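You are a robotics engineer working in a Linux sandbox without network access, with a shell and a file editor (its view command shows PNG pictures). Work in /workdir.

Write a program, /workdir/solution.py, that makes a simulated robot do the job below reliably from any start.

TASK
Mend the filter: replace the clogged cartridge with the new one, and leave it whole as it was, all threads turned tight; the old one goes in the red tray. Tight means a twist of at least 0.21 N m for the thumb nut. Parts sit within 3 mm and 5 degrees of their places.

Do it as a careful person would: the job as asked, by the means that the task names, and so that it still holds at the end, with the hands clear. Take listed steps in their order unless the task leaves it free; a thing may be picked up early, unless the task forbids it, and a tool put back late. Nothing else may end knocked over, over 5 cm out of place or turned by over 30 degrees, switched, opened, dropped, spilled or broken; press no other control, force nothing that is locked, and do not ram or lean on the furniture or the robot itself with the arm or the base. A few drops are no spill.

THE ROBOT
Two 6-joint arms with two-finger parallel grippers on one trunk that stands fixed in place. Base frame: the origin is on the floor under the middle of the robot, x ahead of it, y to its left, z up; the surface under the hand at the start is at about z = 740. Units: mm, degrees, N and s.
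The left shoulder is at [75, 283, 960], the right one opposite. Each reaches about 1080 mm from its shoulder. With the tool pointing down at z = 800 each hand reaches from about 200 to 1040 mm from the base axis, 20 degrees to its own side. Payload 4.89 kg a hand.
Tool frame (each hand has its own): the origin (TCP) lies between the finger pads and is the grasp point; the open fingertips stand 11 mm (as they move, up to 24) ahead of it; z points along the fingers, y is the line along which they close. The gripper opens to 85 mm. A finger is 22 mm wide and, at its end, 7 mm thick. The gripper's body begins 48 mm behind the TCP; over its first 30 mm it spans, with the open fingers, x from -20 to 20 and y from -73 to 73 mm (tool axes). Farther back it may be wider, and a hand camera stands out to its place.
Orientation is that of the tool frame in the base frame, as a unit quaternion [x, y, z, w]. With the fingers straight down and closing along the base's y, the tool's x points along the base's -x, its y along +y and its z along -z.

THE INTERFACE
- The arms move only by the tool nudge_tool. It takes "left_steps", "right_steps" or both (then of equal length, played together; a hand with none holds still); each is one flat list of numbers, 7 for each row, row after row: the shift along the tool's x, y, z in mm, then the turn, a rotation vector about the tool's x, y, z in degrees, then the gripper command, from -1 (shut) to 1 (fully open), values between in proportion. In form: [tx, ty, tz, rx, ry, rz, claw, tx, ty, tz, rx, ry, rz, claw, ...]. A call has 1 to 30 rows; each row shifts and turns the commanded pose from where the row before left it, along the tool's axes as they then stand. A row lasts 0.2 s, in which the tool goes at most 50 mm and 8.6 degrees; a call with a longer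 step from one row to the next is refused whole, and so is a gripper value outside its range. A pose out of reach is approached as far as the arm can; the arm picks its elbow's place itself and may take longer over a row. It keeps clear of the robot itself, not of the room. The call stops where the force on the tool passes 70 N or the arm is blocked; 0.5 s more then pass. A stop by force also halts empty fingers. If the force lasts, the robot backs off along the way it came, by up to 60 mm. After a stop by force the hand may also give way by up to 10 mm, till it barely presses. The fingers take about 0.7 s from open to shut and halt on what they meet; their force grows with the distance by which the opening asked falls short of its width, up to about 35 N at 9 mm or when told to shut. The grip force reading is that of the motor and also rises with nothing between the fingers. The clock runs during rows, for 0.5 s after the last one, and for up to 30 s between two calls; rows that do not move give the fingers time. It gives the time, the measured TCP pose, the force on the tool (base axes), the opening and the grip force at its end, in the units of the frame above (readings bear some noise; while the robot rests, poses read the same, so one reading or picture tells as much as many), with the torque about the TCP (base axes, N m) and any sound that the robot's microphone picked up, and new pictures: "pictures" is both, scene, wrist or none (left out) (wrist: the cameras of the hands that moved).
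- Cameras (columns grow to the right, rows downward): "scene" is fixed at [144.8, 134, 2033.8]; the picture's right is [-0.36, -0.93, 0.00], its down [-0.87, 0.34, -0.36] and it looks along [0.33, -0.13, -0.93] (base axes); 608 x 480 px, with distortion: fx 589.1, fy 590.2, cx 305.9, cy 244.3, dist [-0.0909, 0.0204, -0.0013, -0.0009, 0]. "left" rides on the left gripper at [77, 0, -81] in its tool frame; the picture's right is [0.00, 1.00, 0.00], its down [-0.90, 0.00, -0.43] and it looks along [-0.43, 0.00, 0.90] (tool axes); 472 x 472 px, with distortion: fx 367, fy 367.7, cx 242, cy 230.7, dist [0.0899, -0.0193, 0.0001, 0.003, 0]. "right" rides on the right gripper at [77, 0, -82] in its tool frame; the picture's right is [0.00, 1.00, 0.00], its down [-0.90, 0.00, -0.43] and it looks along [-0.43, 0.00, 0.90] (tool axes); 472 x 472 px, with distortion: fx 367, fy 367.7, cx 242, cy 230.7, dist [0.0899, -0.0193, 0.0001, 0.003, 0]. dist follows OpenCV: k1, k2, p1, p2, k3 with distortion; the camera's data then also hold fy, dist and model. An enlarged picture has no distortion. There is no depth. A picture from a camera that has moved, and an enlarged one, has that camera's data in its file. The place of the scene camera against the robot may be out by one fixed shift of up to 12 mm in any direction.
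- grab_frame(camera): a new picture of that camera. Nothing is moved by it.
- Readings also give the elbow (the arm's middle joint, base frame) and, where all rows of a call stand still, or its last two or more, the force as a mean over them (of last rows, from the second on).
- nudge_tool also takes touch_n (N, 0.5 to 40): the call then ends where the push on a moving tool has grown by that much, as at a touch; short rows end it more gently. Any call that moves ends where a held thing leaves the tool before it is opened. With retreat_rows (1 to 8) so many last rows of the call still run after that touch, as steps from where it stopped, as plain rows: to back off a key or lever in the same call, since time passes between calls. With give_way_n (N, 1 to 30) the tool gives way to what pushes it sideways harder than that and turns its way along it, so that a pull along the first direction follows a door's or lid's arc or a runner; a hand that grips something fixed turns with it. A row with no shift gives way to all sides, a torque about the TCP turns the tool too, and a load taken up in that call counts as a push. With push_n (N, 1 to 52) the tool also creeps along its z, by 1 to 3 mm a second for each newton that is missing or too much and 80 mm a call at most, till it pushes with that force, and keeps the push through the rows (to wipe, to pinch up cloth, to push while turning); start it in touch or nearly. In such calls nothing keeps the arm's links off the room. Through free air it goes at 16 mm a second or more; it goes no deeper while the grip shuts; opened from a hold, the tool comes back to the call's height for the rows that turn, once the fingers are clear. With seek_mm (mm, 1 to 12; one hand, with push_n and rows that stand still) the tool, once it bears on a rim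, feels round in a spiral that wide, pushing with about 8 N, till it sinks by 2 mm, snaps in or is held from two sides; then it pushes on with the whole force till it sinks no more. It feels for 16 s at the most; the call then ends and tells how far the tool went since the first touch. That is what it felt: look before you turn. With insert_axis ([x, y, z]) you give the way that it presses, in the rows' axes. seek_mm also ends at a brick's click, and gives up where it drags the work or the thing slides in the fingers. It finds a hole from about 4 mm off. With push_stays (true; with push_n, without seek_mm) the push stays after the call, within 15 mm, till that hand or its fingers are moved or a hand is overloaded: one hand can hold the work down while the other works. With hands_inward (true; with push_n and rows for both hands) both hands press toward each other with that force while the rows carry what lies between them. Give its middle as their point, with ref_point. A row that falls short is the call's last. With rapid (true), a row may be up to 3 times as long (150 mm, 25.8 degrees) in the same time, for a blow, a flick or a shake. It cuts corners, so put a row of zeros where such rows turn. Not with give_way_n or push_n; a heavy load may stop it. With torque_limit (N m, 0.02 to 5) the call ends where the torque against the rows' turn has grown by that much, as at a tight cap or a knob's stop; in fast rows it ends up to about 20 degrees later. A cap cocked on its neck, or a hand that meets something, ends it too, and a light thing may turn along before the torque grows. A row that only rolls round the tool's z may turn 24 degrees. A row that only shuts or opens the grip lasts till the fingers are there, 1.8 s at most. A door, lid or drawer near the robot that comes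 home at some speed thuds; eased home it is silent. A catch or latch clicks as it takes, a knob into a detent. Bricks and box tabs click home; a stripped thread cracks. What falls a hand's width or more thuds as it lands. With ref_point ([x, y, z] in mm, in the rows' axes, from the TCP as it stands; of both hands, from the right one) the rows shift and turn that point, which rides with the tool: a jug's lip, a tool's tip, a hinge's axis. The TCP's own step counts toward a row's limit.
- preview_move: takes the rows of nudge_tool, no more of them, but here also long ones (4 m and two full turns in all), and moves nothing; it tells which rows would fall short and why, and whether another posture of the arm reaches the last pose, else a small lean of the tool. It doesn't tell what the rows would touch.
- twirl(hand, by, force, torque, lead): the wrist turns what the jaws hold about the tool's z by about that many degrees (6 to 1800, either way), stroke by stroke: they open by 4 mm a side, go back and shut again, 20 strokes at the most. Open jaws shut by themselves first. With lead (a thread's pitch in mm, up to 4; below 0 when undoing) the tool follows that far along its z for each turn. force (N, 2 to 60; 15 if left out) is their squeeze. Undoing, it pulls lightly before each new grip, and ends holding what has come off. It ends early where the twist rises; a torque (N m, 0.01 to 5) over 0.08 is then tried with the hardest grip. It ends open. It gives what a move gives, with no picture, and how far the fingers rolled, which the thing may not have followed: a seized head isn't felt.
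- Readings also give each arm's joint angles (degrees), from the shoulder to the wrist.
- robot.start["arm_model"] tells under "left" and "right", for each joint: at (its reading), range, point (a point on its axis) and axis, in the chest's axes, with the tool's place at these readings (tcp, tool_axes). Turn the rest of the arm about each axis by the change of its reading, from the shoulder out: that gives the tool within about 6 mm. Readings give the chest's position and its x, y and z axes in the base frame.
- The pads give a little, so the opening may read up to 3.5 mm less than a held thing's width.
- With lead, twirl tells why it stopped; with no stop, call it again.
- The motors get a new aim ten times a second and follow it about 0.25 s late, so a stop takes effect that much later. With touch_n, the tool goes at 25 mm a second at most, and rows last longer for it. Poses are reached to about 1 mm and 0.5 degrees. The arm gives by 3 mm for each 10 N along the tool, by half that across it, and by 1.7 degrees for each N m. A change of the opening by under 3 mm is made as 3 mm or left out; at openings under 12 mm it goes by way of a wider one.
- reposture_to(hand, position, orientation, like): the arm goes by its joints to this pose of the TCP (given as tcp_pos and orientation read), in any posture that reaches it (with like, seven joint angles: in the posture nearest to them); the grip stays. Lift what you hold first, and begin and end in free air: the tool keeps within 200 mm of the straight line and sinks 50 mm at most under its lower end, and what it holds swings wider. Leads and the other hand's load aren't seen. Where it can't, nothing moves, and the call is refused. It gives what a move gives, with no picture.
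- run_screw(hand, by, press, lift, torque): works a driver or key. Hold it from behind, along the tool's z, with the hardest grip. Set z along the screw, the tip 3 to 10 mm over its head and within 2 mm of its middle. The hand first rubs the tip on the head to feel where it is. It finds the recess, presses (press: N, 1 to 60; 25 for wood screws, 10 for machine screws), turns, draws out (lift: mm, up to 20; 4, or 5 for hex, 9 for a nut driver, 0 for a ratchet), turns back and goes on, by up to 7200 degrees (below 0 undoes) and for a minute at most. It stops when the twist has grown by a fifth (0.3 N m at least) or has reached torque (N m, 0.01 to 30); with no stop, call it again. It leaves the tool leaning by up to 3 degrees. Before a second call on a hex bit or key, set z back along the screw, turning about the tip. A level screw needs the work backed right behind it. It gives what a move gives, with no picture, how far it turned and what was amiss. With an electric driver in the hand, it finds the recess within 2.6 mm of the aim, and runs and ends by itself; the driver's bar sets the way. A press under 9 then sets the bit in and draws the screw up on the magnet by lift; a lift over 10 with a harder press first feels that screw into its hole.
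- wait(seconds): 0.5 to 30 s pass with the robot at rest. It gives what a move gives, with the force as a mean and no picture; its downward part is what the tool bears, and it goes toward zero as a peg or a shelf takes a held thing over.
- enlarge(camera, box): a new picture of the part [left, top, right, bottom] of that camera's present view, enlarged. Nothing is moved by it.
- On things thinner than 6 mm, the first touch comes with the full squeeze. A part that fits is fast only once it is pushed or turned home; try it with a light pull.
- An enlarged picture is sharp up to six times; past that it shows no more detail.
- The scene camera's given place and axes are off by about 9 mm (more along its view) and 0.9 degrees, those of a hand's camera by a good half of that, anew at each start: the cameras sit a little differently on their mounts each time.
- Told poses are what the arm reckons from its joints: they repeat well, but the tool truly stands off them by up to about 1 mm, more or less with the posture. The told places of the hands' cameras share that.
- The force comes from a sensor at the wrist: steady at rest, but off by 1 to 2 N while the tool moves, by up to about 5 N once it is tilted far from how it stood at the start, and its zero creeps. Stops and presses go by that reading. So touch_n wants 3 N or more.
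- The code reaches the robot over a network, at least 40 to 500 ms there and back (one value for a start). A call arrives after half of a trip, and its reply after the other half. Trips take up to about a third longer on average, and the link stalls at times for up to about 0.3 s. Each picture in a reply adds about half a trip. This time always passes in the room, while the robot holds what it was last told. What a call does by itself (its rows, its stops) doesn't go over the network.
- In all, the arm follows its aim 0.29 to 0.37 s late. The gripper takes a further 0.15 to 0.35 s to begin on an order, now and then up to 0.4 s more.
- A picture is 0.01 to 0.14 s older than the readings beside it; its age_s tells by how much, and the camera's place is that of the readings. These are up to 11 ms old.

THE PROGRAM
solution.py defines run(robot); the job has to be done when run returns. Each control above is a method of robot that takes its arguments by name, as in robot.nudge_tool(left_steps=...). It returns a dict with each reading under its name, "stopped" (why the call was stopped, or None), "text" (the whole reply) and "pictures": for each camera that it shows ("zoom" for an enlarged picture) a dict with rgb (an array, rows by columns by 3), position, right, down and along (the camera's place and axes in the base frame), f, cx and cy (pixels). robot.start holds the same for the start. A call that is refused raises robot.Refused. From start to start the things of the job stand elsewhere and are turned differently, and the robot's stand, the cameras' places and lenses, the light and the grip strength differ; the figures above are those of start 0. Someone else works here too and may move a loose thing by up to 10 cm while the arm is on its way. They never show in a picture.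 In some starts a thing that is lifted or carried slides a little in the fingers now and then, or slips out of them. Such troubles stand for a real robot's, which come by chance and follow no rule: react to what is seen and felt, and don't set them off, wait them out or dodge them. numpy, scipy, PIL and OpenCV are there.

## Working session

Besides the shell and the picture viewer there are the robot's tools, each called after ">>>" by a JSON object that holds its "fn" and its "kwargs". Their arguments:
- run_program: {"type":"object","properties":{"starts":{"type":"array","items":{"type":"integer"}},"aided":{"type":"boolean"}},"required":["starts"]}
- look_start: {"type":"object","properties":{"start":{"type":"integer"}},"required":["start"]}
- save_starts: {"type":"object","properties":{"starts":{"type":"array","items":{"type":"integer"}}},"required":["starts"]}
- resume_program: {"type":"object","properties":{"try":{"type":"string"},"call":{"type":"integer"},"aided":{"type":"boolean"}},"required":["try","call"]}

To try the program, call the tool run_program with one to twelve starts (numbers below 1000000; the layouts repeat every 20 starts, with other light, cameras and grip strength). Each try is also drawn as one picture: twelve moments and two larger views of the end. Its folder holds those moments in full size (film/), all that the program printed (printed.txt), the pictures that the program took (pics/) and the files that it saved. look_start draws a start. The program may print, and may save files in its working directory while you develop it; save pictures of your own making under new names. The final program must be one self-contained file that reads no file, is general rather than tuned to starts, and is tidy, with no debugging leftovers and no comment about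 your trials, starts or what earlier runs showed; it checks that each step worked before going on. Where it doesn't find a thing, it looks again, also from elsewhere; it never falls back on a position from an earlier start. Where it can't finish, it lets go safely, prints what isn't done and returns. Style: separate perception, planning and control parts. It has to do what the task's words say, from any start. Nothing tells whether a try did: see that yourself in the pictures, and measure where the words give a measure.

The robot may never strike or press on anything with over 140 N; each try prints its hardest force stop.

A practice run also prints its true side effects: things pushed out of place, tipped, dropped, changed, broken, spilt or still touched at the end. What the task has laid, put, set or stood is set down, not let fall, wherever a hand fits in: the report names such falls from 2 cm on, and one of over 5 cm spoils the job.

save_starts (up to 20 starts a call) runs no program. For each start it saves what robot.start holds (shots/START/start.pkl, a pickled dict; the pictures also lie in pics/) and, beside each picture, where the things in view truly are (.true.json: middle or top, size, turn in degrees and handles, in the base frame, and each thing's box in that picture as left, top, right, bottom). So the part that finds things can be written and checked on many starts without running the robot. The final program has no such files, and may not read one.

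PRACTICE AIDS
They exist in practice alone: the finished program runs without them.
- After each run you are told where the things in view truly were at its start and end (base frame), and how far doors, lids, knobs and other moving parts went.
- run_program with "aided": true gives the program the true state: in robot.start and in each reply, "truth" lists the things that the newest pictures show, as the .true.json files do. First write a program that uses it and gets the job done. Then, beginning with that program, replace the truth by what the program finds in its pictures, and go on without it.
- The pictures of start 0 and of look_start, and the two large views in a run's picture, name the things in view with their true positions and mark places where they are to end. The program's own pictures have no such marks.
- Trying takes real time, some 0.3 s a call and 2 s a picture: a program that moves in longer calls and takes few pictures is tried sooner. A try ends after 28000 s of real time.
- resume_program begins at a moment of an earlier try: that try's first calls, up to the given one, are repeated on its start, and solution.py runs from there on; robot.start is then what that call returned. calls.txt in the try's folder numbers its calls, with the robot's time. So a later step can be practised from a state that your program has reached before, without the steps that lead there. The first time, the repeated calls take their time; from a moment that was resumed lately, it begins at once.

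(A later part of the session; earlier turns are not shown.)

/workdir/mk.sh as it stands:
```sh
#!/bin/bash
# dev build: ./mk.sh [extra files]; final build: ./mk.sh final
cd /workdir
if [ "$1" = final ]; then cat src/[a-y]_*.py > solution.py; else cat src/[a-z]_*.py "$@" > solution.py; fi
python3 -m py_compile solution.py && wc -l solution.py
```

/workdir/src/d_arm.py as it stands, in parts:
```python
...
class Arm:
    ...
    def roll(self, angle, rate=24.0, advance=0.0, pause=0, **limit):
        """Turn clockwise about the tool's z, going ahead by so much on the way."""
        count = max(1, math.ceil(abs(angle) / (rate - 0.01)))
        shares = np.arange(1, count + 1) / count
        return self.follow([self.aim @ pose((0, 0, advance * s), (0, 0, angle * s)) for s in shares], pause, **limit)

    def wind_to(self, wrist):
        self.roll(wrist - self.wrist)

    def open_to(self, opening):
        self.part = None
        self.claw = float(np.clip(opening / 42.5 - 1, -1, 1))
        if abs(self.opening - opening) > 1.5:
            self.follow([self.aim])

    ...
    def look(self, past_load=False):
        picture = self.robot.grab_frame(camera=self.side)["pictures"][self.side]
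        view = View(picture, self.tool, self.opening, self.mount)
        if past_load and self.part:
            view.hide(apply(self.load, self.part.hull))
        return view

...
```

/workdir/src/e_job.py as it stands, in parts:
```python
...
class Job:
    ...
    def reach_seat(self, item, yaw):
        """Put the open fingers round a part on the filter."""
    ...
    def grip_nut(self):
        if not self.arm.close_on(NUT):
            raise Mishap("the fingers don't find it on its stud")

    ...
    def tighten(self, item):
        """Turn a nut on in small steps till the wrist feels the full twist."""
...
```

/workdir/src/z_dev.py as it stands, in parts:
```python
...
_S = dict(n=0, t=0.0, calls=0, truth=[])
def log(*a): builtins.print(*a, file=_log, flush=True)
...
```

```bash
def gauge(view, part, hold, way, offsets):
    r = _gauge(view, part, hold, way, offsets); log('  = gauge', part.name, 'was', hold[:3, 3], 'now', None if r is None else r[:3, 3]); return r
_wrap(None, 'calibrate', lambda r: f"mount {r[0][:3,3]} frame {_pl(r[1])} err {r[2]:.2f}")
_wrap(None, 'grasp_options', lambda r: np.array(r[:3]).round().tolist())
_wrap(Job, 'sight', _pl)
_wrap(Arm, 'lower', lambda r: round(r, 1))
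for _n in ('choose_spot', 'choose_turning_spot'): _wrap(Job, _n)
for _n in ('take', 'park', 'put_in_tray', 'insert', 'screw_on', 'tighten', 'stand_up'): _wrap(Job, _n, None, lambda s, item, *a, **k: item.part.name)
'''+s[b:]
s=s.replace("            return r\n        return f","            if name == 'nudge_tool':\n                for l in r['text'].split('\\n'):\n                    if 'sound' in l or 'hear' in l: log('    SOUND', l[:150])\n            return r\n        return f")
s=s.replace("""    finally: log('    SEEK', _state(s), [l for l in _S['last']['text'].split('\\n') if not l.startswith(('left_', 'right_', 'chest'))])""","""    finally: log('    SEEK', _state(s), (_S['last']['stopped'] or '')[70:])""")
s=s.replace("""{(_S['last']['stopped'] or '')[:70]}\"""","""{(_S['last']['stopped'] or '').split('):')[-1][:40]}\"""").replace("(_S['last']['stopped'] or '')[70:])","(_S['last']['stopped'] or '').split('):')[-1][40:])")
open('/workdir/src/z_dev.py','w').write(s)
E
cat > dev/x1.py <<'E'

# dev experiment: take apart, then turn each round part four quarter turns, with pictures of each posture
def _true(item, near):
    names={'lid':'filter lid','sleeve':'clear sleeve'}
    T=[t for t in _S['last'].get('truth',[]) if t['name']==names.get(item.part.name,item.part.name) and 'centre' in t]
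    return min(T,key=lambda t:np.linalg.norm(np.array(t['centre'][:2])-near[:2]),default=None)
_sight=Job.sight
def _steps(self):
    first,second=self.nuts
    def tumble(item):
        log('>> TUMBLE',item.part.name)
        arm=self.use(self.arm_for(item.place[:3,3])); spot,yaw=self.choose_turning_spot(item)
        point=grasp_point(item.part,item.place,90,0)
        arm.travel(point,self.seat_yaw(arm)); arm.open_to(open_width(item.part)); arm.go(point+75*UP); self.pick(item,self.seat_yaw(arm),0)
        arm.rise(20,step=8); arm.travel(spot,yaw); arm.lower(arm.bench,arm.bench+30)
        place=pose((arm.bench-arm.underside)*UP)@arm.load
        for k in range(4):
            arm.tip_over(item.part,place,yaw)
            place=pose((arm.bench-arm.underside)*UP)@arm.load
            mid=apply(place,(0,0,item.part.middle))
            if k%2==(item.part in (NEW,LID)) or True:
                arm.release()
                for (dx,dy,z,yw) in ((0,0,330,0),(0,0,110,yaw),(0,0,110,yaw/3)):
                    arm.travel(mid+(dx,dy,z-mid[2]+740),yw); arm.go(mid+(dx,dy,z-mid[2]+740)); v=arm.look(); _sight(self,v,item)
                t=_true(item,mid); log('POSTURE',item.part.name,k+1,'believed',mid,place[:3,2],'true',t and (t['centre'],t['tilt'],t['yaw']))
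                if t: place=pose((np.array(t['centre'])-apply(place,(0,0,np.ptp(item.part.hull[:,2])/2)))*(1,1,0))@place
                point=grasp_point(item.part,place,yaw,0); arm.go(point+70*UP,yaw); arm.go(point,step=5,touch_n=6)
        arm.rise(70); item.place=place
        item.spot=self.choose_spot(item) if item is not self.new else _S['home']
        point=grasp_point(item.part,item.place,90,0); self.use(arm)
        arm.travel(point,self.seat_yaw(arm)); arm.open_to(open_width(item.part)); arm.go(point+75*UP); self.pick(item,self.seat_yaw(arm),0); arm.rise(20,step=8); park(item)
    def park(item):
        try: self.park(item)
        except Mishap as m:
            if 'seen where' not in str(m): raise
            print(m)
    def safe(item):
        try: tumble(item)
        except Mishap as m: print('tumble failed',item.part.name,m); self.arm.open_to(open_width(item.part))
    def home(): _S['home']=self.new.place[:3,3]
    return [('s',self.survey),('h',home),('n',safe,self.new)]+[('t',self.handle,i,park) for i in (first,second,self.bar,self.lid,self.sleeve)]+[('n',safe,i) for i in (self.sleeve,self.lid,first)]
Job.steps=_steps
E
./mk.sh dev/x1.py; python3 dev/t_cal.py | awk '{printf "%s %s n%s e%s  ",$1,substr($2,1,1),$3,$5; if(NR%8==0) print ""}'
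```

```text
    #537 t1139 r [584.9  49.2 948.5] yaw 0 tilt 0 w 30 d [-1.01 -0.11  1.9 ] op 84.9 F [0.4, 0.4, -0.1] Mz 0.01  
    #539 t1142 r [ 439.1 -402.2 1068.3] yaw 1 tilt -0 w -20 d [0. 0. 0.] op 84.9 F [0.6, 0.0, -0.2] Mz 0.02  
1352 solution.py
_start1 r n5 e0.24  _start1 l n5 e0.24  start10 r n5 e0.22  start10 l n5 e0.24  start11 r n5 e0.21  start11 l n5 e0.21  start12 r n5 e0.28  start12 l n5 e0.19  
_start2 r n5 e0.26  _start2 l n5 e0.16  _start3 r n5 e0.27  _start3 l n5 e0.17  _start4 r n5 e0.20  _start4 l n5 e0.25  _start5 r n5 e0.18  _start5 l n5 e0.19  
_start6 r n5 e0.21  _start6 l n5 e0.21  _start7 r n5 e0.25  _start7 l n5 e0.16  _start8 r n5 e0.29  _start8 l n5 e0.25  _start9 r n5 e0.29  _start9 l n5 e0.24  
start13 r n5 e0.23  start13 l n5 e0.26  start14 r n5 e0.08  start14 l n5 e0.21  start15 r n5 e0.21  start15 l n5 e0.22  start16 r n5 e0.19  start16 l n5 e0.20  
start17 r n5 e0.35  start17 l n5 e0.11  start18 r n5 e0.19  start18 l n5 e0.22  start19 r n5 e0.24  start19 l n5 e0.15  start20 r n5 e0.28  start20 l n5 e0.26  
start21 r n5 e0.28  start21 l n5 e0.23  start22 r n5 e0.17  start22 l n5 e0.25  start23 r n5 e0.16  start23 l n5 e0.12  start24 r n5 e0.30  start24 l n5 e0.24  
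```

```bash
cd /workdir && cat > dev/x2.py <<'E'

_steps1=Job.steps
def _steps2(self):
    if abs(self.right.robot.start['right_tcp_pos'][0]-547.9)>1: return _steps1(self)
    def curve():
        arm=self.reach_seat(self.nuts[0],90); arm.wind_to(60); arm.roll(0,pause=2); idle=arm.twist; self.grip_nut(); out=[]
        for k in range(30): arm.roll(-2,pause=2); out.append(round(arm.twist-idle,2))
        log('UNDO',idle,out); out=[]
        for k in range(70):
            arm.roll(2,pause=2); out.append(round(arm.twist-idle,2))
            if k in (20,25,30,35,40,50,60,69):
                w=arm.wrist; v=arm.look(); log('YAW',k,w,[t['yaw'] for t in _S['last']['truth'] if t['name']=='thumb nut'])
        log('DO',idle,out); arm.open_to(46); arm.look(); arm.wind_to(60); self.grip_nut(); out=[]
        for k in range(40): arm.roll(-2,pause=2); out.append(round(arm.twist-idle,2))
        log('UNDO',idle,out); arm.open_to(46); self.tighten(self.nuts[0]); arm.look(); log('YAW',[t['yaw'] for t in _S['last']['truth'] if t['name']=='thumb nut'])
        self.tighten(self.nuts[1]); arm.look(); log('YAW',[t['yaw'] for t in _S['last']['truth'] if t['name']=='thumb nut'])
    return [('s',self.survey),('c',curve)]
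Job.steps=_steps2
E
./mk.sh dev/x1.py dev/x2.py
```

```text
1370 solution.py
```

>>> {"fn": "run_program", "kwargs": {"starts": [4,5,6,7], "aided": true}}

```text
start 4: the program ran to its end; ended at 464 s after 247 calls; force stops 0; side effects: none; picture: runs/013_start4/film.png
truly, at the start (base frame, mm): new cartridge middle [670.0, 314.0, 770.0], turned 57.0 degrees; clear sleeve middle [583.0, 50.0, 798.0], turned -90.0 degrees; filter lid middle [583.0, 50.0, 837.0], turned -90.0 degrees; clamp bar middle [583.0, 50.0, 854.0], turned -90.0 degrees; thumb nut middle [583.0, 110.0, 869.0], turned -90.0 degrees; thumb nut middle [583.0, -10.0, 869.0], turned -90.0 degrees; clogged cartridge middle [583.0, 50.0, 792.0], turned -90.0 degrees; red tray top [638.0, -250.0, 744.0], turned 180.0 degrees; red tray middle [638.0, -250.0, 757.0], turned -90.0 degrees
truly, at the end (base frame, mm): new cartridge middle [625.0, 402.0, 770.0], turned 57.0 degrees; clear sleeve middle [622.0, -120.0, 776.0], turned -90.0 degrees; filter lid middle [453.0, 20.0, 751.0], turned -90.0 degrees; clamp bar middle [473.0, -199.0, 746.0], turned -90.0 degrees; thumb nut middle [473.0, -69.0, 748.0], turned -46.0 degrees; thumb nut middle [543.0, -121.0, 748.0], turned -44.0 degrees; clogged cartridge middle [583.0, 50.0, 792.0], turned -90.0 degrees; red tray top [638.0, -250.0, 744.0], turned 180.0 degrees; red tray middle [638.0, -250.0, 757.0], turned -90.0 degrees
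[98] tumble failed new cartridge the fingers missed it
[461] Stopped: there is no room to stand the sleeve up. Not done: n; n; n.
time 464.3 calls 247

start 5: the program ran to its end; ended at 659 s after 364 calls; force stops 0; side effects: none; picture: runs/013_start5/film.png
truly, at the start (base frame, mm): new cartridge middle [380.0, 93.0, 770.0], turned 57.0 degrees; clear sleeve middle [483.0, -50.0, 798.0], turned -90.0 degrees; filter lid middle [483.0, -50.0, 837.0], turned -90.0 degrees; clamp bar middle [483.0, -50.0, 854.0], turned -90.0 degrees; thumb nut middle [483.0, 10.0, 869.0], turned -90.0 degrees; thumb nut middle [483.0, -110.0, 869.0], turned -90.0 degrees; clogged cartridge middle [483.0, -50.0, 792.0], turned -90.0 degrees; red tray top [538.0, -350.0, 744.0], turned -180.0 degrees; red tray middle [538.0, -350.0, 757.0], turned -90.0 degrees
truly, at the end (base frame, mm): new cartridge middle [380.0, 91.0, 770.0], turned -124.0 degrees; clear sleeve middle [523.0, -220.0, 776.0], turned -90.0 degrees; filter lid middle [353.0, -80.0, 751.0], turned -91.0 degrees; clamp bar middle [373.0, -311.0, 746.0], turned -90.0 degrees; thumb nut middle [373.0, -172.0, 748.0], turned -45.0 degrees; thumb nut middle [444.0, -220.0, 748.0], turned -43.0 degrees; clogged cartridge middle [483.0, -50.0, 792.0], turned -90.0 degrees; red tray top [538.0, -350.0, 744.0], turned -180.0 degrees; red tray middle [538.0, -350.0, 757.0], turned -90.0 degrees; plastic plant pot middle [678.0, -650.0, 800.0], turned -90.0 degrees
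[656] Stopped: there is no room to stand the sleeve up. Not done: n; n; n.
time 658.5 calls 364

start 6: the program ran to its end; ended at 764 s after 368 calls; force stops 0; side effects: none; picture: runs/013_start6/film.png
truly, at the start (base frame, mm): new cartridge middle [655.0, 319.0, 770.0], turned 29.0 degrees; clear sleeve middle [633.0, 100.0, 798.0], turned -90.0 degrees; filter lid middle [633.0, 100.0, 837.0], turned -90.0 degrees; clamp bar middle [633.0, 100.0, 854.0], turned -90.0 degrees; thumb nut middle [633.0, 160.0, 869.0], turned -90.0 degrees; thumb nut middle [633.0, 40.0, 869.0], turned -90.0 degrees; clogged cartridge middle [633.0, 100.0, 792.0], turned -90.0 degrees; red tray top [688.0, -200.0, 744.0], turned -180.0 degrees; red tray middle [688.0, -200.0, 757.0], turned -90.0 degrees
truly, at the end (base frame, mm): new cartridge middle [654.0, 322.0, 770.0], turned -124.0 degrees; clear sleeve middle [514.0, 69.0, 776.0], turned -90.0 degrees; filter lid middle [673.0, -70.0, 751.0], turned -90.0 degrees; clamp bar middle [524.0, -150.0, 746.0], turned -90.0 degrees; thumb nut middle [522.0, -18.0, 748.0], turned -46.0 degrees; thumb nut middle [594.0, -68.0, 748.0], turned -44.0 degrees; clogged cartridge middle [633.0, 100.0, 792.0], turned -90.0 degrees; red tray top [688.0, -200.0, 744.0], turned -180.0 degrees
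[760] Stopped: there is no room to stand the sleeve up. Not done: n; n; n.
time 763.6 calls 368

start 7: the program ran to its end; ended at 336 s after 239 calls; force stops 0; side effects: none; picture: runs/013_start7/film.png
truly, at the start (base frame, mm): new cartridge middle [421.0, 134.0, 770.0], turned 43.0 degrees; clear sleeve middle [483.0, -50.0, 798.0], turned -90.0 degrees; filter lid middle [483.0, -50.0, 837.0], turned -90.0 degrees; clamp bar middle [483.0, -50.0, 854.0], turned -90.0 degrees; thumb nut middle [483.0, 10.0, 869.0], turned -90.0 degrees; thumb nut middle [483.0, -110.0, 869.0], turned -90.0 degrees; clogged cartridge middle [483.0, -50.0, 792.0], turned -90.0 degrees; red tray top [538.0, -350.0, 744.0], turned 180.0 degrees; red tray middle [538.0, -350.0, 757.0], turned -90.0 degrees
truly, at the end (base frame, mm): new cartridge middle [421.0, 134.0, 770.0], turned 43.0 degrees; clear sleeve middle [483.0, -50.0, 798.0], turned -90.0 degrees; filter lid middle [483.0, -50.0, 837.0], turned -90.0 degrees; clamp bar middle [483.0, -50.0, 854.0], turned -90.0 degrees; thumb nut middle [483.0, 10.0, 869.0], turned -94.0 degrees; thumb nut middle [483.0, -110.0, 869.0], turned -94.0 degrees; clogged cartridge middle [483.0, -50.0, 792.0], turned -90.0 degrees; red tray top [538.0, -350.0, 744.0], turned 180.0 degrees; red tray middle [538.0, -350.0, 757.0], turned -90.0 degrees; plastic plant pot middle [678.0, -650.0, 800.0], turned -90.0 degrees
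[331] The filter is mended.
time 336.2 calls 239
```

```bash
cd /workdir; grep -E "^(UNDO|DO|YAW)|SOUND" runs/013_start7/log.txt; for s in 5 6; do grep -E "POSTURE|= sight|turning|= lower|##|gauge|SOUND" runs/013_start$s/log.txt | cut -c1-170 | head -75 | tail -n +$([ $s = 5 ] && echo 1 || echo 200); done; grep POSTURE runs/013_start6/log.txt
```

```text
UNDO 0.0 [-0.11, -0.11, -0.14, -0.11, -0.06, 0.03, -0.06, -0.03, -0.02, -0.02, -0.02, -0.01, -0.01, 0.0, 0.01, -0.02, -0.02, -0.03, -0.02, -0.03, -0.02, -0.01, -0.03, -0.03, -0.02, 0.0, -0.03, -0.04, -0.03, -0.01]
YAW 20 42.1 [-90.0, -72.0]
YAW 25 51.7 [-90.0, -81.0]
YAW 30 61.4 [-90.0, -88.0]
YAW 35 71.2 [-90.0, -95.0]
YAW 40 80.8 [-90.0, -102.0]
YAW 50 101.2 [-90.0, -107.0]
YAW 60 120.8 [-90.0, -110.0]
YAW 69 139.6 [-90.0, -112.0]
DO 0.0 [0.02, 0.04, 0.04, 0.04, 0.02, 0.04, 0.03, 0.03, 0.03, 0.03, 0.04, 0.03, 0.04, 0.03, 0.04, 0.03, 0.04, 0.05, 0.02, 0.03, 0.01, 0.04, -0.01, 0.04, 0.09, 0.09, 0.08, 0.09, 0.15, 0.15, 0.11, 0.21, 0.24, 0.26, 0.25, 0.35, 0.34, 0.4, 0.43, 0.48, 0.46, 0.49, 0.49, 0.42, 0.39, 0.36, 0.33, 0.4, 0.3, 0.18, 0.31, 0.26, 0.23, 0.2, 0.13, 0.17, 0.32, 0.41, 0.41, 0.62, 0.61, 0.43, 0.3, 0.4, 0.27, 0.29, 0.26, 0.24, 0.28, 0.21]
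UNDO 0.0 [-0.23, -0.39, -0.46, -0.48, -0.38, -0.47, -0.41, -0.27, -0.38, -0.34, -0.3, -0.37, -0.15, -0.3, -0.17, -0.16, 0.12, -0.06, -0.13, -0.07, -0.32, -0.2, -0.21, -0.14, -0.32, -0.33, -0.1, 0.01, -0.02, -0.17, -0.11, -0.06, -0.07, -0.06, -0.05, -0.03, -0.03, 0.02, -0.02, 0.0]
YAW [-90.0, -94.0]
YAW [-94.0, -94.0]
  = sight [ 538.98 -349.55  737.8 ] z-axis [0. 0. 1.] yaw 90.4
  = sight [379.92  91.4  739.8 ] z-axis [0. 0. 1.] yaw -0.0
  = choose_turning_spot (array([352.63, -80.25, 739.8 ]), -90)
  = gauge new cartridge was [ 0.31  0.   54.9 ] now [-0.92 -0.   54.9 ]
  = gauge new cartridge was [-0.92 -0.   54.9 ] now [-0.91 -0.01 61.65]
  = lower -0.4
  = gauge new cartridge was [-27.58   0.23  29.95] now [-28.04   0.23  29.13]
  = lower 1.2
  = sight [ 351.45 -109.98  761.8 ] z-axis [-0.02  1.    0.  ] yaw 91.3
  = sight [ 351.43 -110.5   761.8 ] z-axis [-0.01  1.    0.  ] yaw 90.5
  = sight [ 351.71 -110.91  761.8 ] z-axis [-0.01  1.    0.  ] yaw 90.7
POSTURE new cartridge 1 believed [352.31 -80.41 761.79] [ 0.  1. -0.] true ([352.0, -80.0, 762.0], 90, 180.0)
  = gauge new cartridge was [-14.31   0.49  -6.98] now [-14.85   0.49  -7.91]
  = lower 1.3
  = sight [350.92 -79.69 799.8 ] z-axis [ 0.  0. -1.] yaw -180.0
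  = sight [351.54 -79.58 799.8 ] z-axis [ 0.  0. -1.] yaw -180.0
  = sight [350.86 -79.76 799.8 ] z-axis [ 0.  0. -1.] yaw -180.0
POSTURE new cartridge 2 believed [352.44 -79.8  769.86] [ 0.  0. -1.] true ([352.0, -80.0, 770.0], 180, 125.0)
  = gauge new cartridge was [25.52 -0.38  0.24] now [25.13 -0.38 -0.43]
  = lower 1.1
  = sight [348.46 -50.   761.8 ] z-axis [ 0.05 -1.    0.  ] yaw -87.4
  = sight [351.05 -49.8  761.8 ] z-axis [ 0.01 -1.    0.  ] yaw -89.4
  = sight [351.3  -50.04 761.8 ] z-axis [-0. -1.  0.] yaw -90.0
POSTURE new cartridge 3 believed [351.97 -79.94 761.8 ] [ 0. -1.  0.] true ([352.0, -80.0, 762.0], 90, 180.0)
  = gauge new cartridge was [15.18 -0.7  43.64] now None
  = lower 0.2
  = sight [352.12 -79.93 739.8 ] z-axis [0. 0. 1.] yaw 0.0
  = sight [352.19 -80.16 739.8 ] z-axis [0. 0. 1.] yaw 0.0
  = sight [352.09 -80.45 739.8 ] z-axis [0. 0. 1.] yaw 0.0
POSTURE new cartridge 4 believed [352.16 -80.12 769.86] [0. 0. 1.] true ([353.0, -80.0, 770.0], 0, -125.0)
  = gauge new cartridge was [ 0.15  0.   54.24] now [ 0.66 -0.   54.24]
  = gauge new cartridge was [ 0.66 -0.   54.24] now [ 0.66  0.   54.65]
  = lower -0.3
  = sight [379.31  90.56 739.8 ] z-axis [0. 0. 1.] yaw -0.0
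  = gauge thumb nut was [ 0.   0.  26.5] now [ 0.   0.  27.8]
  = lower 0.3
  = sight [ 443.17 -220.13  739.8 ] z-axis [0. 0. 1.] yaw -0.0
  = gauge thumb nut was [ 0.   0.  26.5] now [ 0.04  0.01 30.65]
  = gauge thumb nut was [ 0.04  0.01 30.65] now [ 0.04  0.01 30.95]
  = lower -2.5
  = sight [ 372.67 -172.52  739.8 ] z-axis [0. 0. 1.] yaw 0.0
  = gauge clamp bar was [-0.15  0.   26.2 ] now [-0.1 -0.  26.2]
  = gauge clamp bar was [-0.1 -0.  26.2] now [-0.11  0.01 27.84]
  = gauge clamp bar was [-0.11  0.01 27.84] now [-0.11  0.01 27.09]
  = lower -1.6
  = sight [ 372.06 -310.9   739.8 ] z-axis [0. 0. 1.] yaw 91.0
  = gauge lid was [-0.6  0.  28.8] now [ 0.04  0.   28.8 ]
  = gauge lid was [ 0.04  0.   28.8 ] now [ 0.05  0.   29.51]
  = lower -0.5
  = sight [352.94 -80.98 739.8 ] z-axis [0. 0. 1.] yaw 0.0
  = gauge sleeve was [ 0.03  0.   57.5 ] now None
  = gauge sleeve was [ 0.03  0.   57.5 ] now [ 0.03 -0.   57.38]
  = lower 0.3
  = sight [ 522.82 -220.    739.8 ] z-axis [0. 0. 1.] yaw -0.0
## Stopped: there is no room to stand the sleeve up. Not done: n; n; n.
POSTURE new cartridge 1 believed [503.37 112.86 762.3 ] [ 0.01 -1.   -0.  ] true ([494.0, 113.0, 762.0], 90, -180.0)
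POSTURE new cartridge 2 believed [494.16 113.03 770.61] [ 0.01  0.   -1.  ] true ([494.0, 114.0, 770.0], 180, 125.0)
POSTURE new cartridge 3 believed [494.29 114.09 762.33] [0.02 1.   0.  ] true ([493.0, 115.0, 762.0], 90, 180.0)
POSTURE new cartridge 4 believed [492.93 114.95 770.74] [ 0.02 -0.01  1.  ] true ([492.0, 115.0, 770.0], 0, -125.0)
```

```bash
cd /workdir && cat mk.sh && wc -l src/* && cat src/a_head.py src/b_see.py
```

```text
#!/bin/bash
# dev build: ./mk.sh [extra files]; final build: ./mk.sh final
cd /workdir
if [ "$1" = final ]; then cat src/[a-y]_*.py > solution.py; else cat src/[a-z]_*.py "$@" > solution.py; fi
python3 -m py_compile solution.py && wc -l solution.py
  102 src/a_head.py
  317 src/b_see.py
  163 src/c_plan.py
  197 src/d_arm.py
  467 src/e_job.py
   64 src/z_dev.py
 1310 total
"""Replace the clogged cartridge of a clamped filter with a two-armed robot.

Lengths are in mm, angles in degrees, forces in N and torques in N m. A pose is a 4 x 4 matrix.
"""
import math
from dataclasses import dataclass

import cv2
import numpy as np
from scipy.optimize import least_squares
from scipy.spatial.transform import Rotation

# ---------------------------------------------------------------------------------------------
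# Geometry and the shapes of the parts
# ---------------------------------------------------------------------------------------------


def pose(shift=(0, 0, 0), turn=(0, 0, 0)):
    """The pose with this origin and this rotation vector."""
    matrix = np.eye(4)
    matrix[:3, :3] = cv2.Rodrigues(np.radians(np.asarray(turn, float)))[0]
    matrix[:3, 3] = shift
    return matrix


def apply(matrix, points):
    return np.asarray(points, float) @ matrix[:3, :3].T + matrix[:3, 3]


def heading(vector):
    return math.degrees(math.atan2(vector[1], vector[0]))


def wrap(angle, period=360.0):
    return (angle + period / 2) % period - period / 2


def is_upright(place):
    return place[2, 2] > 0.7


def is_lying(place):
    return abs(place[2, 2]) < 0.7


def cylinder(radius, bottom, top):
    angles = np.linspace(0, 2 * np.pi, 60, endpoint=False)
    return np.array([(radius * np.cos(a), radius * np.sin(a), z) for z in (bottom, top) for a in angles])


def box(length, width, bottom, top):
    return np.array([(x * length / 2, y * width / 2, z) for x in (-1, 1) for y in (-1, 1) for z in (bottom, top)])


@dataclass(frozen=True, eq=False)
class Shape:
    """A convex piece of one colour, given by its corner points."""
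    colour: str
    points: np.ndarray
    bore: float = 0.0  # of a ring: its inner width as a share of the outer one


@dataclass(frozen=True, eq=False)
class Part:
    """A thing of the job. Its frame lies in the middle of its underside, with z up."""
    name: str
    shapes: tuple        # the first one is its main body
    width: float         # between the fingers
    middle: float        # height of the middle of what the fingers can take
    grip: float = 0.0    # height of the TCP over the underside when it is held from above
    period: float = 0.0  # it looks the same after this turn about z; 0 for round things

    @property
    def hull(self):
        return np.concatenate([shape.points for shape in self.shapes])


NUT = Part("thumb nut", (Shape("black", cylinder(15, 5, 17)), Shape("brass", cylinder(8, 0, 5))), 30, 11, 26.5)
BAR = Part("clamp bar", (Shape("steel", box(152, 28, 0, 12)),), 28, 6, 26, period=180)
LID = Part("lid", (Shape("blue", cylinder(29, 8, 22)), Shape("blue", cylinder(25, 0, 8))), 58, 15, 29.5)
SLEEVE = Part("sleeve", (Shape("orange", cylinder(29, 68, 72), 0.9), Shape("orange", cylinder(29, 0, 4), 0.9)),
              58, 36, 57)
NEW = Part("new cartridge", (Shape("pale", cylinder(21.8, 6, 60)), Shape("black", cylinder(22, 0, 6))), 44, 30, 54)
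OLD = Part("clogged cartridge", (Shape("brown", cylinder(21.8, 6, 60)), Shape("black", cylinder(22, 0, 6))), 44, 30, 54)
TRAY = Part("red tray", (Shape("red", box(128, 128, 2, 35)),), 130, 17, period=90)

BENCH = 740.0       # the bench top lies at about this height
TRAY_FLOOR = 4.0    # heights over the bench top: the tray's floor,
SEAT = 22.0         # the seat of the cartridge and the sleeve,
LID_SEAT = 86.0     # the underside of the lid,
BAR_SEAT = 108.0    # the underside of the bar,
NUT_SEAT = 120.0    # the underside of a tight nut,
STUD_TIP = 135.0    # and the tips of the studs
STUD_OFFSET = 60.0  # of each stud from the filter's middle, along the filter's x
PITCH = 1.25
THREAD_LENGTH = 7.5  # a nut's way from where its thread takes to its seat


def fingertip(opening):
    """How far the fingertips stand ahead of the TCP."""
    return float(np.interp(opening, (0, 30, 44, 58, 72, 85), (24.0, 24.0, 22.4, 19.8, 16.0, 11.2)))


# ---------------------------------------------------------------------------------------------
# Perception
# ---------------------------------------------------------------------------------------------


class View:
    """One picture of a hand camera, freed of distortion and sorted into colours."""

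    def __init__(self, picture, tool, opening, mount):
        self.tool = tool
        self.told = np.eye(4)
        axes = np.column_stack([picture["right"], picture["down"], picture["along"]])
        self.told[:3, :3] = Rotation.from_matrix(axes).as_matrix()
        self.told[:3, 3] = picture["position"]
        self.camera = self.told @ mount
        self.inverse = np.linalg.inv(self.camera)
        self.focal = np.array([picture["f"], picture.get("fy", picture["f"])])
        self.centre = np.array([picture["cx"], picture["cy"]])
        lens = np.array([[self.focal[0], 0, self.centre[0]], [0, self.focal[1], self.centre[1]], [0, 0, 1]])
        distortion = np.asarray(picture.get("dist", np.zeros(5)), float)
        raw = np.asarray(picture["rgb"], np.float32)
        self.rgb = cv2.GaussianBlur(cv2.undistort(raw, lens, distortion), (0, 0), 0.8)
        filled = cv2.undistort(np.ones(raw.shape[:2], np.float32), lens, distortion) > 0.99
        self.seen = cv2.erode(filled.astype(np.uint8), np.ones((5, 5), np.uint8), borderValue=0)
        self._hide_fingers(tool, opening)
        self.masks = self._sort_colours()

    def _hide_fingers(self, tool, opening):
        inner, tip = opening / 2, fingertip(opening) + 1
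        finger = [(x, y, z) for x in (-12, 12) for y, z in ((inner - 0.5, tip), (inner + 10, tip), (inner - 0.5, -45))]
        finger += [(x, y, z) for x in (-12, 12) for y, z in ((inner + 17, tip - 22), (75, -45))]
        for side in (1, -1):
            pixels = self.project(apply(tool, np.array(finger) * (1, side, 1)))
            cv2.fillConvexPoly(self.seen, cv2.convexHull(pixels.round().astype(np.int32)), 0)

    def _sort_colours(self):
        """Colours are judged against the wooden bench top, which cancels the light and the camera's cast."""
        logs = np.log(self.rgb + 4)
        red, blue, light = logs[..., 0] - logs[..., 1], logs[..., 2] - logs[..., 1], logs[..., 1]
        wood = (self.seen > 0) & (red > -0.05) & (red < 0.28) & (blue > -0.5) & (blue < -0.12) & (light > 3.8)
        if wood.sum() < 2000:
            wood = self.seen > 0
        red, blue, light = (channel - np.median(channel[wood]) for channel in (red, blue, light))
        masks = {
            "bench": (np.hypot(red, blue) < 0.11) & (light > -0.9),
            "black": (light < np.where(blue > 0.12, -0.3, -1.05)) & (blue > -0.15) & (blue < 0.48) & (abs(red) < 0.3),
            "pale": (light >= -0.6) & (blue > 0.11) & (blue < 0.42) & (abs(red) < 0.2),
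            "steel": (blue > 0.1) & (blue < 0.45) & (red > -0.25) & (red < 0.45),
            "blue": (blue > 0.38) & (red < -0.16),
            "red": (red > 0.4) & (blue > -0.2 - 0.25 * (red - 0.4)),
            "orange": (red > 0.12) & (red - blue > 0.25) & (blue < 0.1),
            "brass": (red > 0.1) & (blue < -0.15),
            "brown": (red > 0.1) & (red < 0.7) & (blue < -0.12) & (light < -0.15),
        }
        return {name: cv2.medianBlur(mask.astype(np.uint8), 3) & self.seen for name, mask in masks.items()}

    def silhouette(self, points):
        """A mask of the convex piece with these corners."""
        mask = np.zeros_like(self.seen)
        cv2.fillConvexPoly(mask, cv2.convexHull(self.project(points).round().astype(np.int32)), 1)
        return mask

    def hide(self, points):
        """Leave out what lies behind a held thing with these corners."""
        self.seen &= 1 - grow(self.silhouette(points), 5)
        self.masks = {name: mask & self.seen for name, mask in self.masks.items()}

    def share(self, colour, points):
        """The share of the points in sight that show this colour."""
        pixels = self.project(points).reshape(1, -1, 2)
        return float(sample(self.masks[colour], pixels).sum() / max(sample(self.seen, pixels).sum(), 1.0))

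    def project(self, points):
        local = apply(self.inverse, points)
        return local[..., :2] / np.maximum(local[..., 2:], 1.0) * self.focal + self.centre

    def on_plane(self, pixels, height):
        """The points at this height that the pixels show."""
        flat = (np.asarray(pixels, float) - self.centre) / self.focal
        rays = np.concatenate([flat, np.ones(flat.shape[:-1] + (1,))], -1) @ self.camera[:3, :3].T
        return self.camera[:3, 3] + rays * (height - self.camera[2, 3]) / np.minimum(rays[..., 2:], -1e-3)

    def outline(self, points, count):
        """Evenly spread points on the silhouette of a convex piece: in space, as pixels, and their outward normals."""
        pixels = self.project(points)
        corners = cv2.convexHull(pixels.astype(np.float32), returnPoints=False)[:, 0]
        following = np.roll(corners, -1)
        sides = pixels[following] - pixels[corners]
        lengths = np.maximum(np.linalg.norm(sides, axis=1), 1e-6)
        ends = np.cumsum(lengths)
        along = (np.arange(count) + 0.5) / count * ends[-1]
        k = np.searchsorted(ends, along)
        share = (1 - (ends[k] - along) / lengths[k])[:, None]
        spots = points[corners[k]] * (1 - share) + points[following[k]] * share
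        return spots, self.project(spots), sides[k, ::-1] * (1, -1) / lengths[k, None]


def grow(mask, margin):
    return cv2.dilate(mask, np.ones((2 * margin + 1, 2 * margin + 1), np.uint8))


def sample(image, pixels):
    """The image's values at an array of rows of pixels, zero outside."""
    pixels = pixels.astype(np.float32)
    return cv2.remap(image, pixels[..., 0], pixels[..., 1], cv2.INTER_LINEAR, borderValue=0).astype(np.float32)


def likeness(view, part, place):
    """About 1 where a part at this place is filled with its colours and ends at its outline, down to 0 and less."""
    if sample(view.seen, view.outline(apply(place, part.hull), 48)[1][None]).mean() < 0.55:
        return 0.0
    eye = apply(np.linalg.inv(place), view.camera[:3, 3])
    painted, agrees = np.zeros_like(view.seen), np.zeros_like(view.seen)
    for shape in sorted(part.shapes, key=lambda shape: -abs(shape.points[:, 2].mean() - eye[2])):
        region = view.silhouette(apply(place, shape.points))
        if shape.bore:
            lower, upper = np.split(apply(place, shape.points * (shape.bore, shape.bore, 1)), 2)
            region &= 1 - (view.silhouette(lower) & view.silhouette(upper))
        agrees = np.where(region, view.masks[shape.colour], agrees)
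        painted |= region
    border = (grow(painted, 6) - grow(painted, 2)) & view.seen
    spill = (view.masks[part.shapes[0].colour] & border).sum() / max(border.sum(), 1)
    return float(agrees.sum() / max((painted & view.seen).sum(), 1) - spill)


def find_edges(view, shape, place, reach):
    """Points of a shape's outline (in its own frame), the edges found for them, and the outline's normals."""
    spots, pixels, normals = view.outline(apply(place, shape.points), 96)
    steps = np.arange(-reach - 3, reach + 3.1, 0.5)
    lines = pixels[:, None] + steps[None, :, None] * normals[:, None]
    colours, member = sample(view.rgb, lines), sample(view.masks[shape.colour], lines)
    seen = sample(view.seen, lines)
    slope = np.linalg.norm(colours[:, 2:] - colours[:, :-2], axis=2)[:, 4:-4]
    change = member[:, :-10] * (1 - 0.75 * member[:, 10:]) * seen[:, 10:]
    strength = slope * change * np.exp(-0.5 * (steps[5:-5] / (reach + 1)) ** 2)
    best = strength[:, 1:-1].argmax(1) + 1
    rows = np.arange(len(best))
    before, peak, after = (slope[rows, best + k] for k in (-1, 0, 1))
    offset = steps[best + 5] + 0.5 * np.clip((after - before) / np.maximum(2 * (2 * peak - before - after), 1e-3), -1, 1)
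    found = strength[rows, best] > 2.0
    edges = pixels + offset[:, None] * normals
    return apply(np.linalg.inv(place), spots[found]), edges[found], normals[found]


def fit_outline(view, part, place_for, spreads, reaches=(10, 5, 2.5, 2.5)):
    """Fit place_for(values) to the edges in a picture; each value is expected within its spread of zero.

    Returns the place and the share of the main body's outline that lies on an edge.
    """
    spreads = np.asarray(spreads, float)
    values = np.zeros(len(spreads))

    def gaps(trial):
        return ((view.project(apply(place_for(trial), spots)) - edges) * normals).sum(1)

    for reach in reaches:
        found = [find_edges(view, shape, place_for(values), reach) for shape in part.shapes]
        spots, edges, normals = map(np.concatenate, zip(*found))
        if len(spots) < 8:
            return place_for(values), 0.0
        weights = np.ones(len(spots))
        for _ in range(4):
            now = gaps(values)
            slopes = np.column_stack([(gaps(values + 0.05 * unit) - now) / 0.05 for unit in np.eye(len(values))])
            normal = slopes.T @ (slopes * weights[:, None]) + np.diag(1 / spreads ** 2)
            values = values - np.linalg.solve(normal, slopes.T @ (weights * now) + values / spreads ** 2)
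            weights = 1 / (1 + (gaps(values) / (0.3 * reach)) ** 2)
    return place_for(values), float(np.exp(-(gaps(values)[:len(found[0][0])] / 1.5) ** 2).sum() / 96)


def slide_fit(view, part, place, rise=1e-3):
    """Fit a part that is free to slide and turn on its support; rise is how unsure its height is."""
    middle = apply(place, (0, 0, part.middle))

    def place_for(values):
        return pose(middle + values[:3], (0, 0, values[3])) @ pose(-middle) @ place

    return fit_outline(view, part, place_for, (20, 20, rise, 20 if part.period or is_lying(place) else 1e-3))


def match_solid(view, part, rests, cell=3.0):
    """Rough places where a solid part may be in one of these postures: a list of (response, place).

    Seen from above, a thing's footprint is where its colours show at both its lower and its upper end.
    """
    body = part.shapes[0].points
    heights = apply(rests[0], body)[:, 2]
    low, high = np.interp((0.15, 0.85), (0, 1), (heights.min(), heights.max()))
    steps = np.arange(-130, 131) * cell
    grid = view.on_plane(view.centre, 0.5 * (low + high)) * (1, 1, 0) + np.dstack(np.meshgrid(steps, steps, [0.0]))
    mask = np.max([view.masks[shape.colour] for shape in part.shapes], axis=0)
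    pixels = [view.project(grid + (0, 0, height)) for height in (low, high)]
    plan = np.minimum(*(sample(mask, p) + 0.5 * (1 - sample(view.seen, p)) for p in pixels))
    result = []
    for rest in rests:
        corners = apply(rest, body)[:, :2] / cell
        half = int(abs(corners).max()) + 4
        inside = np.zeros((2 * half + 1, 2 * half + 1), np.uint8)
        cv2.fillConvexPoly(inside, cv2.convexHull((corners + half).round().astype(np.int32)), 1)
        border = grow(inside, 3) - inside
        response = cv2.filter2D(plan, -1, (inside / inside.sum() - border / border.sum()).astype(np.float32))
        for _ in range(8):
            _, peak, _, (column, row) = cv2.minMaxLoc(response)
            if peak < 0.3:
                break
            result.append((peak, pose(grid[row, column]) @ rest))
            cv2.circle(response, (column, row), half - 3, 0, -1)
    return result


def match_rings(view, part, rests):
    """The same for a clear part that shows only by its rings."""
    mask = view.masks[part.shapes[0].colour]
    pixels = np.argwhere(mask)[:, ::-1]
    if len(pixels) < 30:
        return []
    pixels = pixels[::1 + len(pixels) // 1500]
    near = cv2.GaussianBlur(grow(mask, 2).astype(np.float32), (0, 0), 2) - cv2.blur(mask.astype(np.float32), (25, 25))
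    result = []
    for rest in rests:
        probes = apply(rest, part.hull[::7])
        shifts = np.concatenate([view.on_plane(pixels, probe[2]) - probe for probe in probes[:9:3]])
        response = sample(near, view.project(shifts[:, None] + probes)).mean(1)
        best = response.argmax()
        if response[best] > 0.2:
            result.append((response[best], pose(shifts[best]) @ rest))
    return result


def locate(view, part, rests, rise=1e-3, plausible=lambda place: True):
    """Where the part is seen in one of these like postures: a list of (score, place)."""
    rough = (match_rings if part.shapes[0].bore else match_solid)(view, part, rests)
    found = []
    for _, start in [match for match in sorted(rough, key=lambda match: -match[0]) if plausible(match[1])][:10]:
        place, support = slide_fit(view, part, start, rise)
        score = 0.5 * (support + likeness(view, part, place))
        if score > 0.45:
            found.append((score, place))
    return found


def gauge(view, part, hold, way, offsets):
    """How a held part sits in the tool's frame, if it may have shifted this way by about one of the offsets.

    Gives None if the part isn't seen there.
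    """
    way = view.tool[:3, :3].T @ way
    fits = []
    for offset in offsets:
        def place_for(values):
            return view.tool @ pose((offset + values[0]) * way + (0, values[1], 0)) @ hold

        place, support = fit_outline(view, part, place_for, (10, 0.5))
        fits.append((support - 0.003 * abs(offset), place))
    support, place = max(fits, key=lambda fit: fit[0])
    shift = ((np.linalg.inv(view.tool) @ place - hold)[:3, 3] @ way) * way
    return pose(shift) @ hold if support > 0.2 else None


def find_nut_pair(view, bench):
    """The places of the two nuts over the blue base, as this picture alone shows them, or None."""
    level = bench + NUT_SEAT
    nuts = [(score, place[:3, 3]) for score, place in locate(view, NUT, [pose((0, 0, level))], rise=5)
            if score > 0.55 and abs(place[2, 3] - level) < 35]
    plate = [(x, y, SEAT) for x in np.linspace(-70, 70, 9) for y in np.linspace(-40, 40, 7)]
    best, pair = 0.0, None
    for k, (first_score, first) in enumerate(nuts):
        for second_score, second in nuts[:k]:
            frame = pose((first + second) / 2 - (0, 0, NUT_SEAT), (0, 0, heading(second - first)))
            if (first_score + second_score > best and abs(np.linalg.norm(second - first) - 2 * STUD_OFFSET) < 15
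                    and view.share("blue", apply(frame, plate)) > 0.3):
                best, pair = first_score + second_score, (first, second)
    return pair


def clearance_map(view, bench, middle, ignore=None, cell=4.0, half=100):
    """A function that tells how far points round the middle are from anything that isn't seen to be bare bench."""
    bare = cv2.medianBlur(view.masks["bench"], 7)
    if ignore is not None:
        bare |= grow(view.silhouette(ignore), 6)
    steps = np.arange(-half, half + 1) * cell
    grid = np.dstack(np.meshgrid(middle[0] + steps, middle[1] + steps, [bench]))
    distance = cell * cv2.distanceTransform(sample(bare, view.project(grid)).astype(np.uint8), cv2.DIST_L2, 5)

    def clearance(points):
        cells = (np.asarray(points)[..., :2] - middle[:2]) / cell + half
        return sample(distance, cells.reshape(1, -1, 2)).reshape(cells.shape[:-1])

    return clearance


def calibrate(sightings, bench):
    """From (view, nut pair) seen all round the filter: the camera's true place on its mount, and the filter's frame.

    Returns both, and the error that is left, in pixels.
    """
    first, second = sightings[0][1]
    way = wrap(heading(second - first) - 90, 180) + 90
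    axis = np.array([math.cos(math.radians(way)), math.sin(math.radians(way)), 0])
    knobs = np.array([(-STUD_OFFSET, 0, NUT_SEAT + 11), (STUD_OFFSET, 0, NUT_SEAT + 11)])
    seen = [view.project(np.array(sorted(pair, key=lambda p: p @ axis)) + (0, 0, 11)) for view, pair in sightings]

    def unpack(values):
        return pose(values[:3], values[3:6]), pose((values[6], values[7], bench), (0, 0, values[8]))

    def gaps(values):
        mount, frame = unpack(values)
        result = []
        for (view, _), pixels in zip(sightings, seen):
            local = apply(np.linalg.inv(view.told @ mount) @ frame, knobs)
            result.append((local[:, :2] / local[:, 2:] * view.focal + view.centre - pixels).ravel())
        return np.concatenate(result + [values[:3] / 30, values[3:6] / 2])

    values = least_squares(gaps, np.r_[np.zeros(6), (first + second)[:2] / 2, way], loss="soft_l1").x
    return (*unpack(values), float(np.sqrt(np.mean(gaps(values)[:-6] ** 2))))
```

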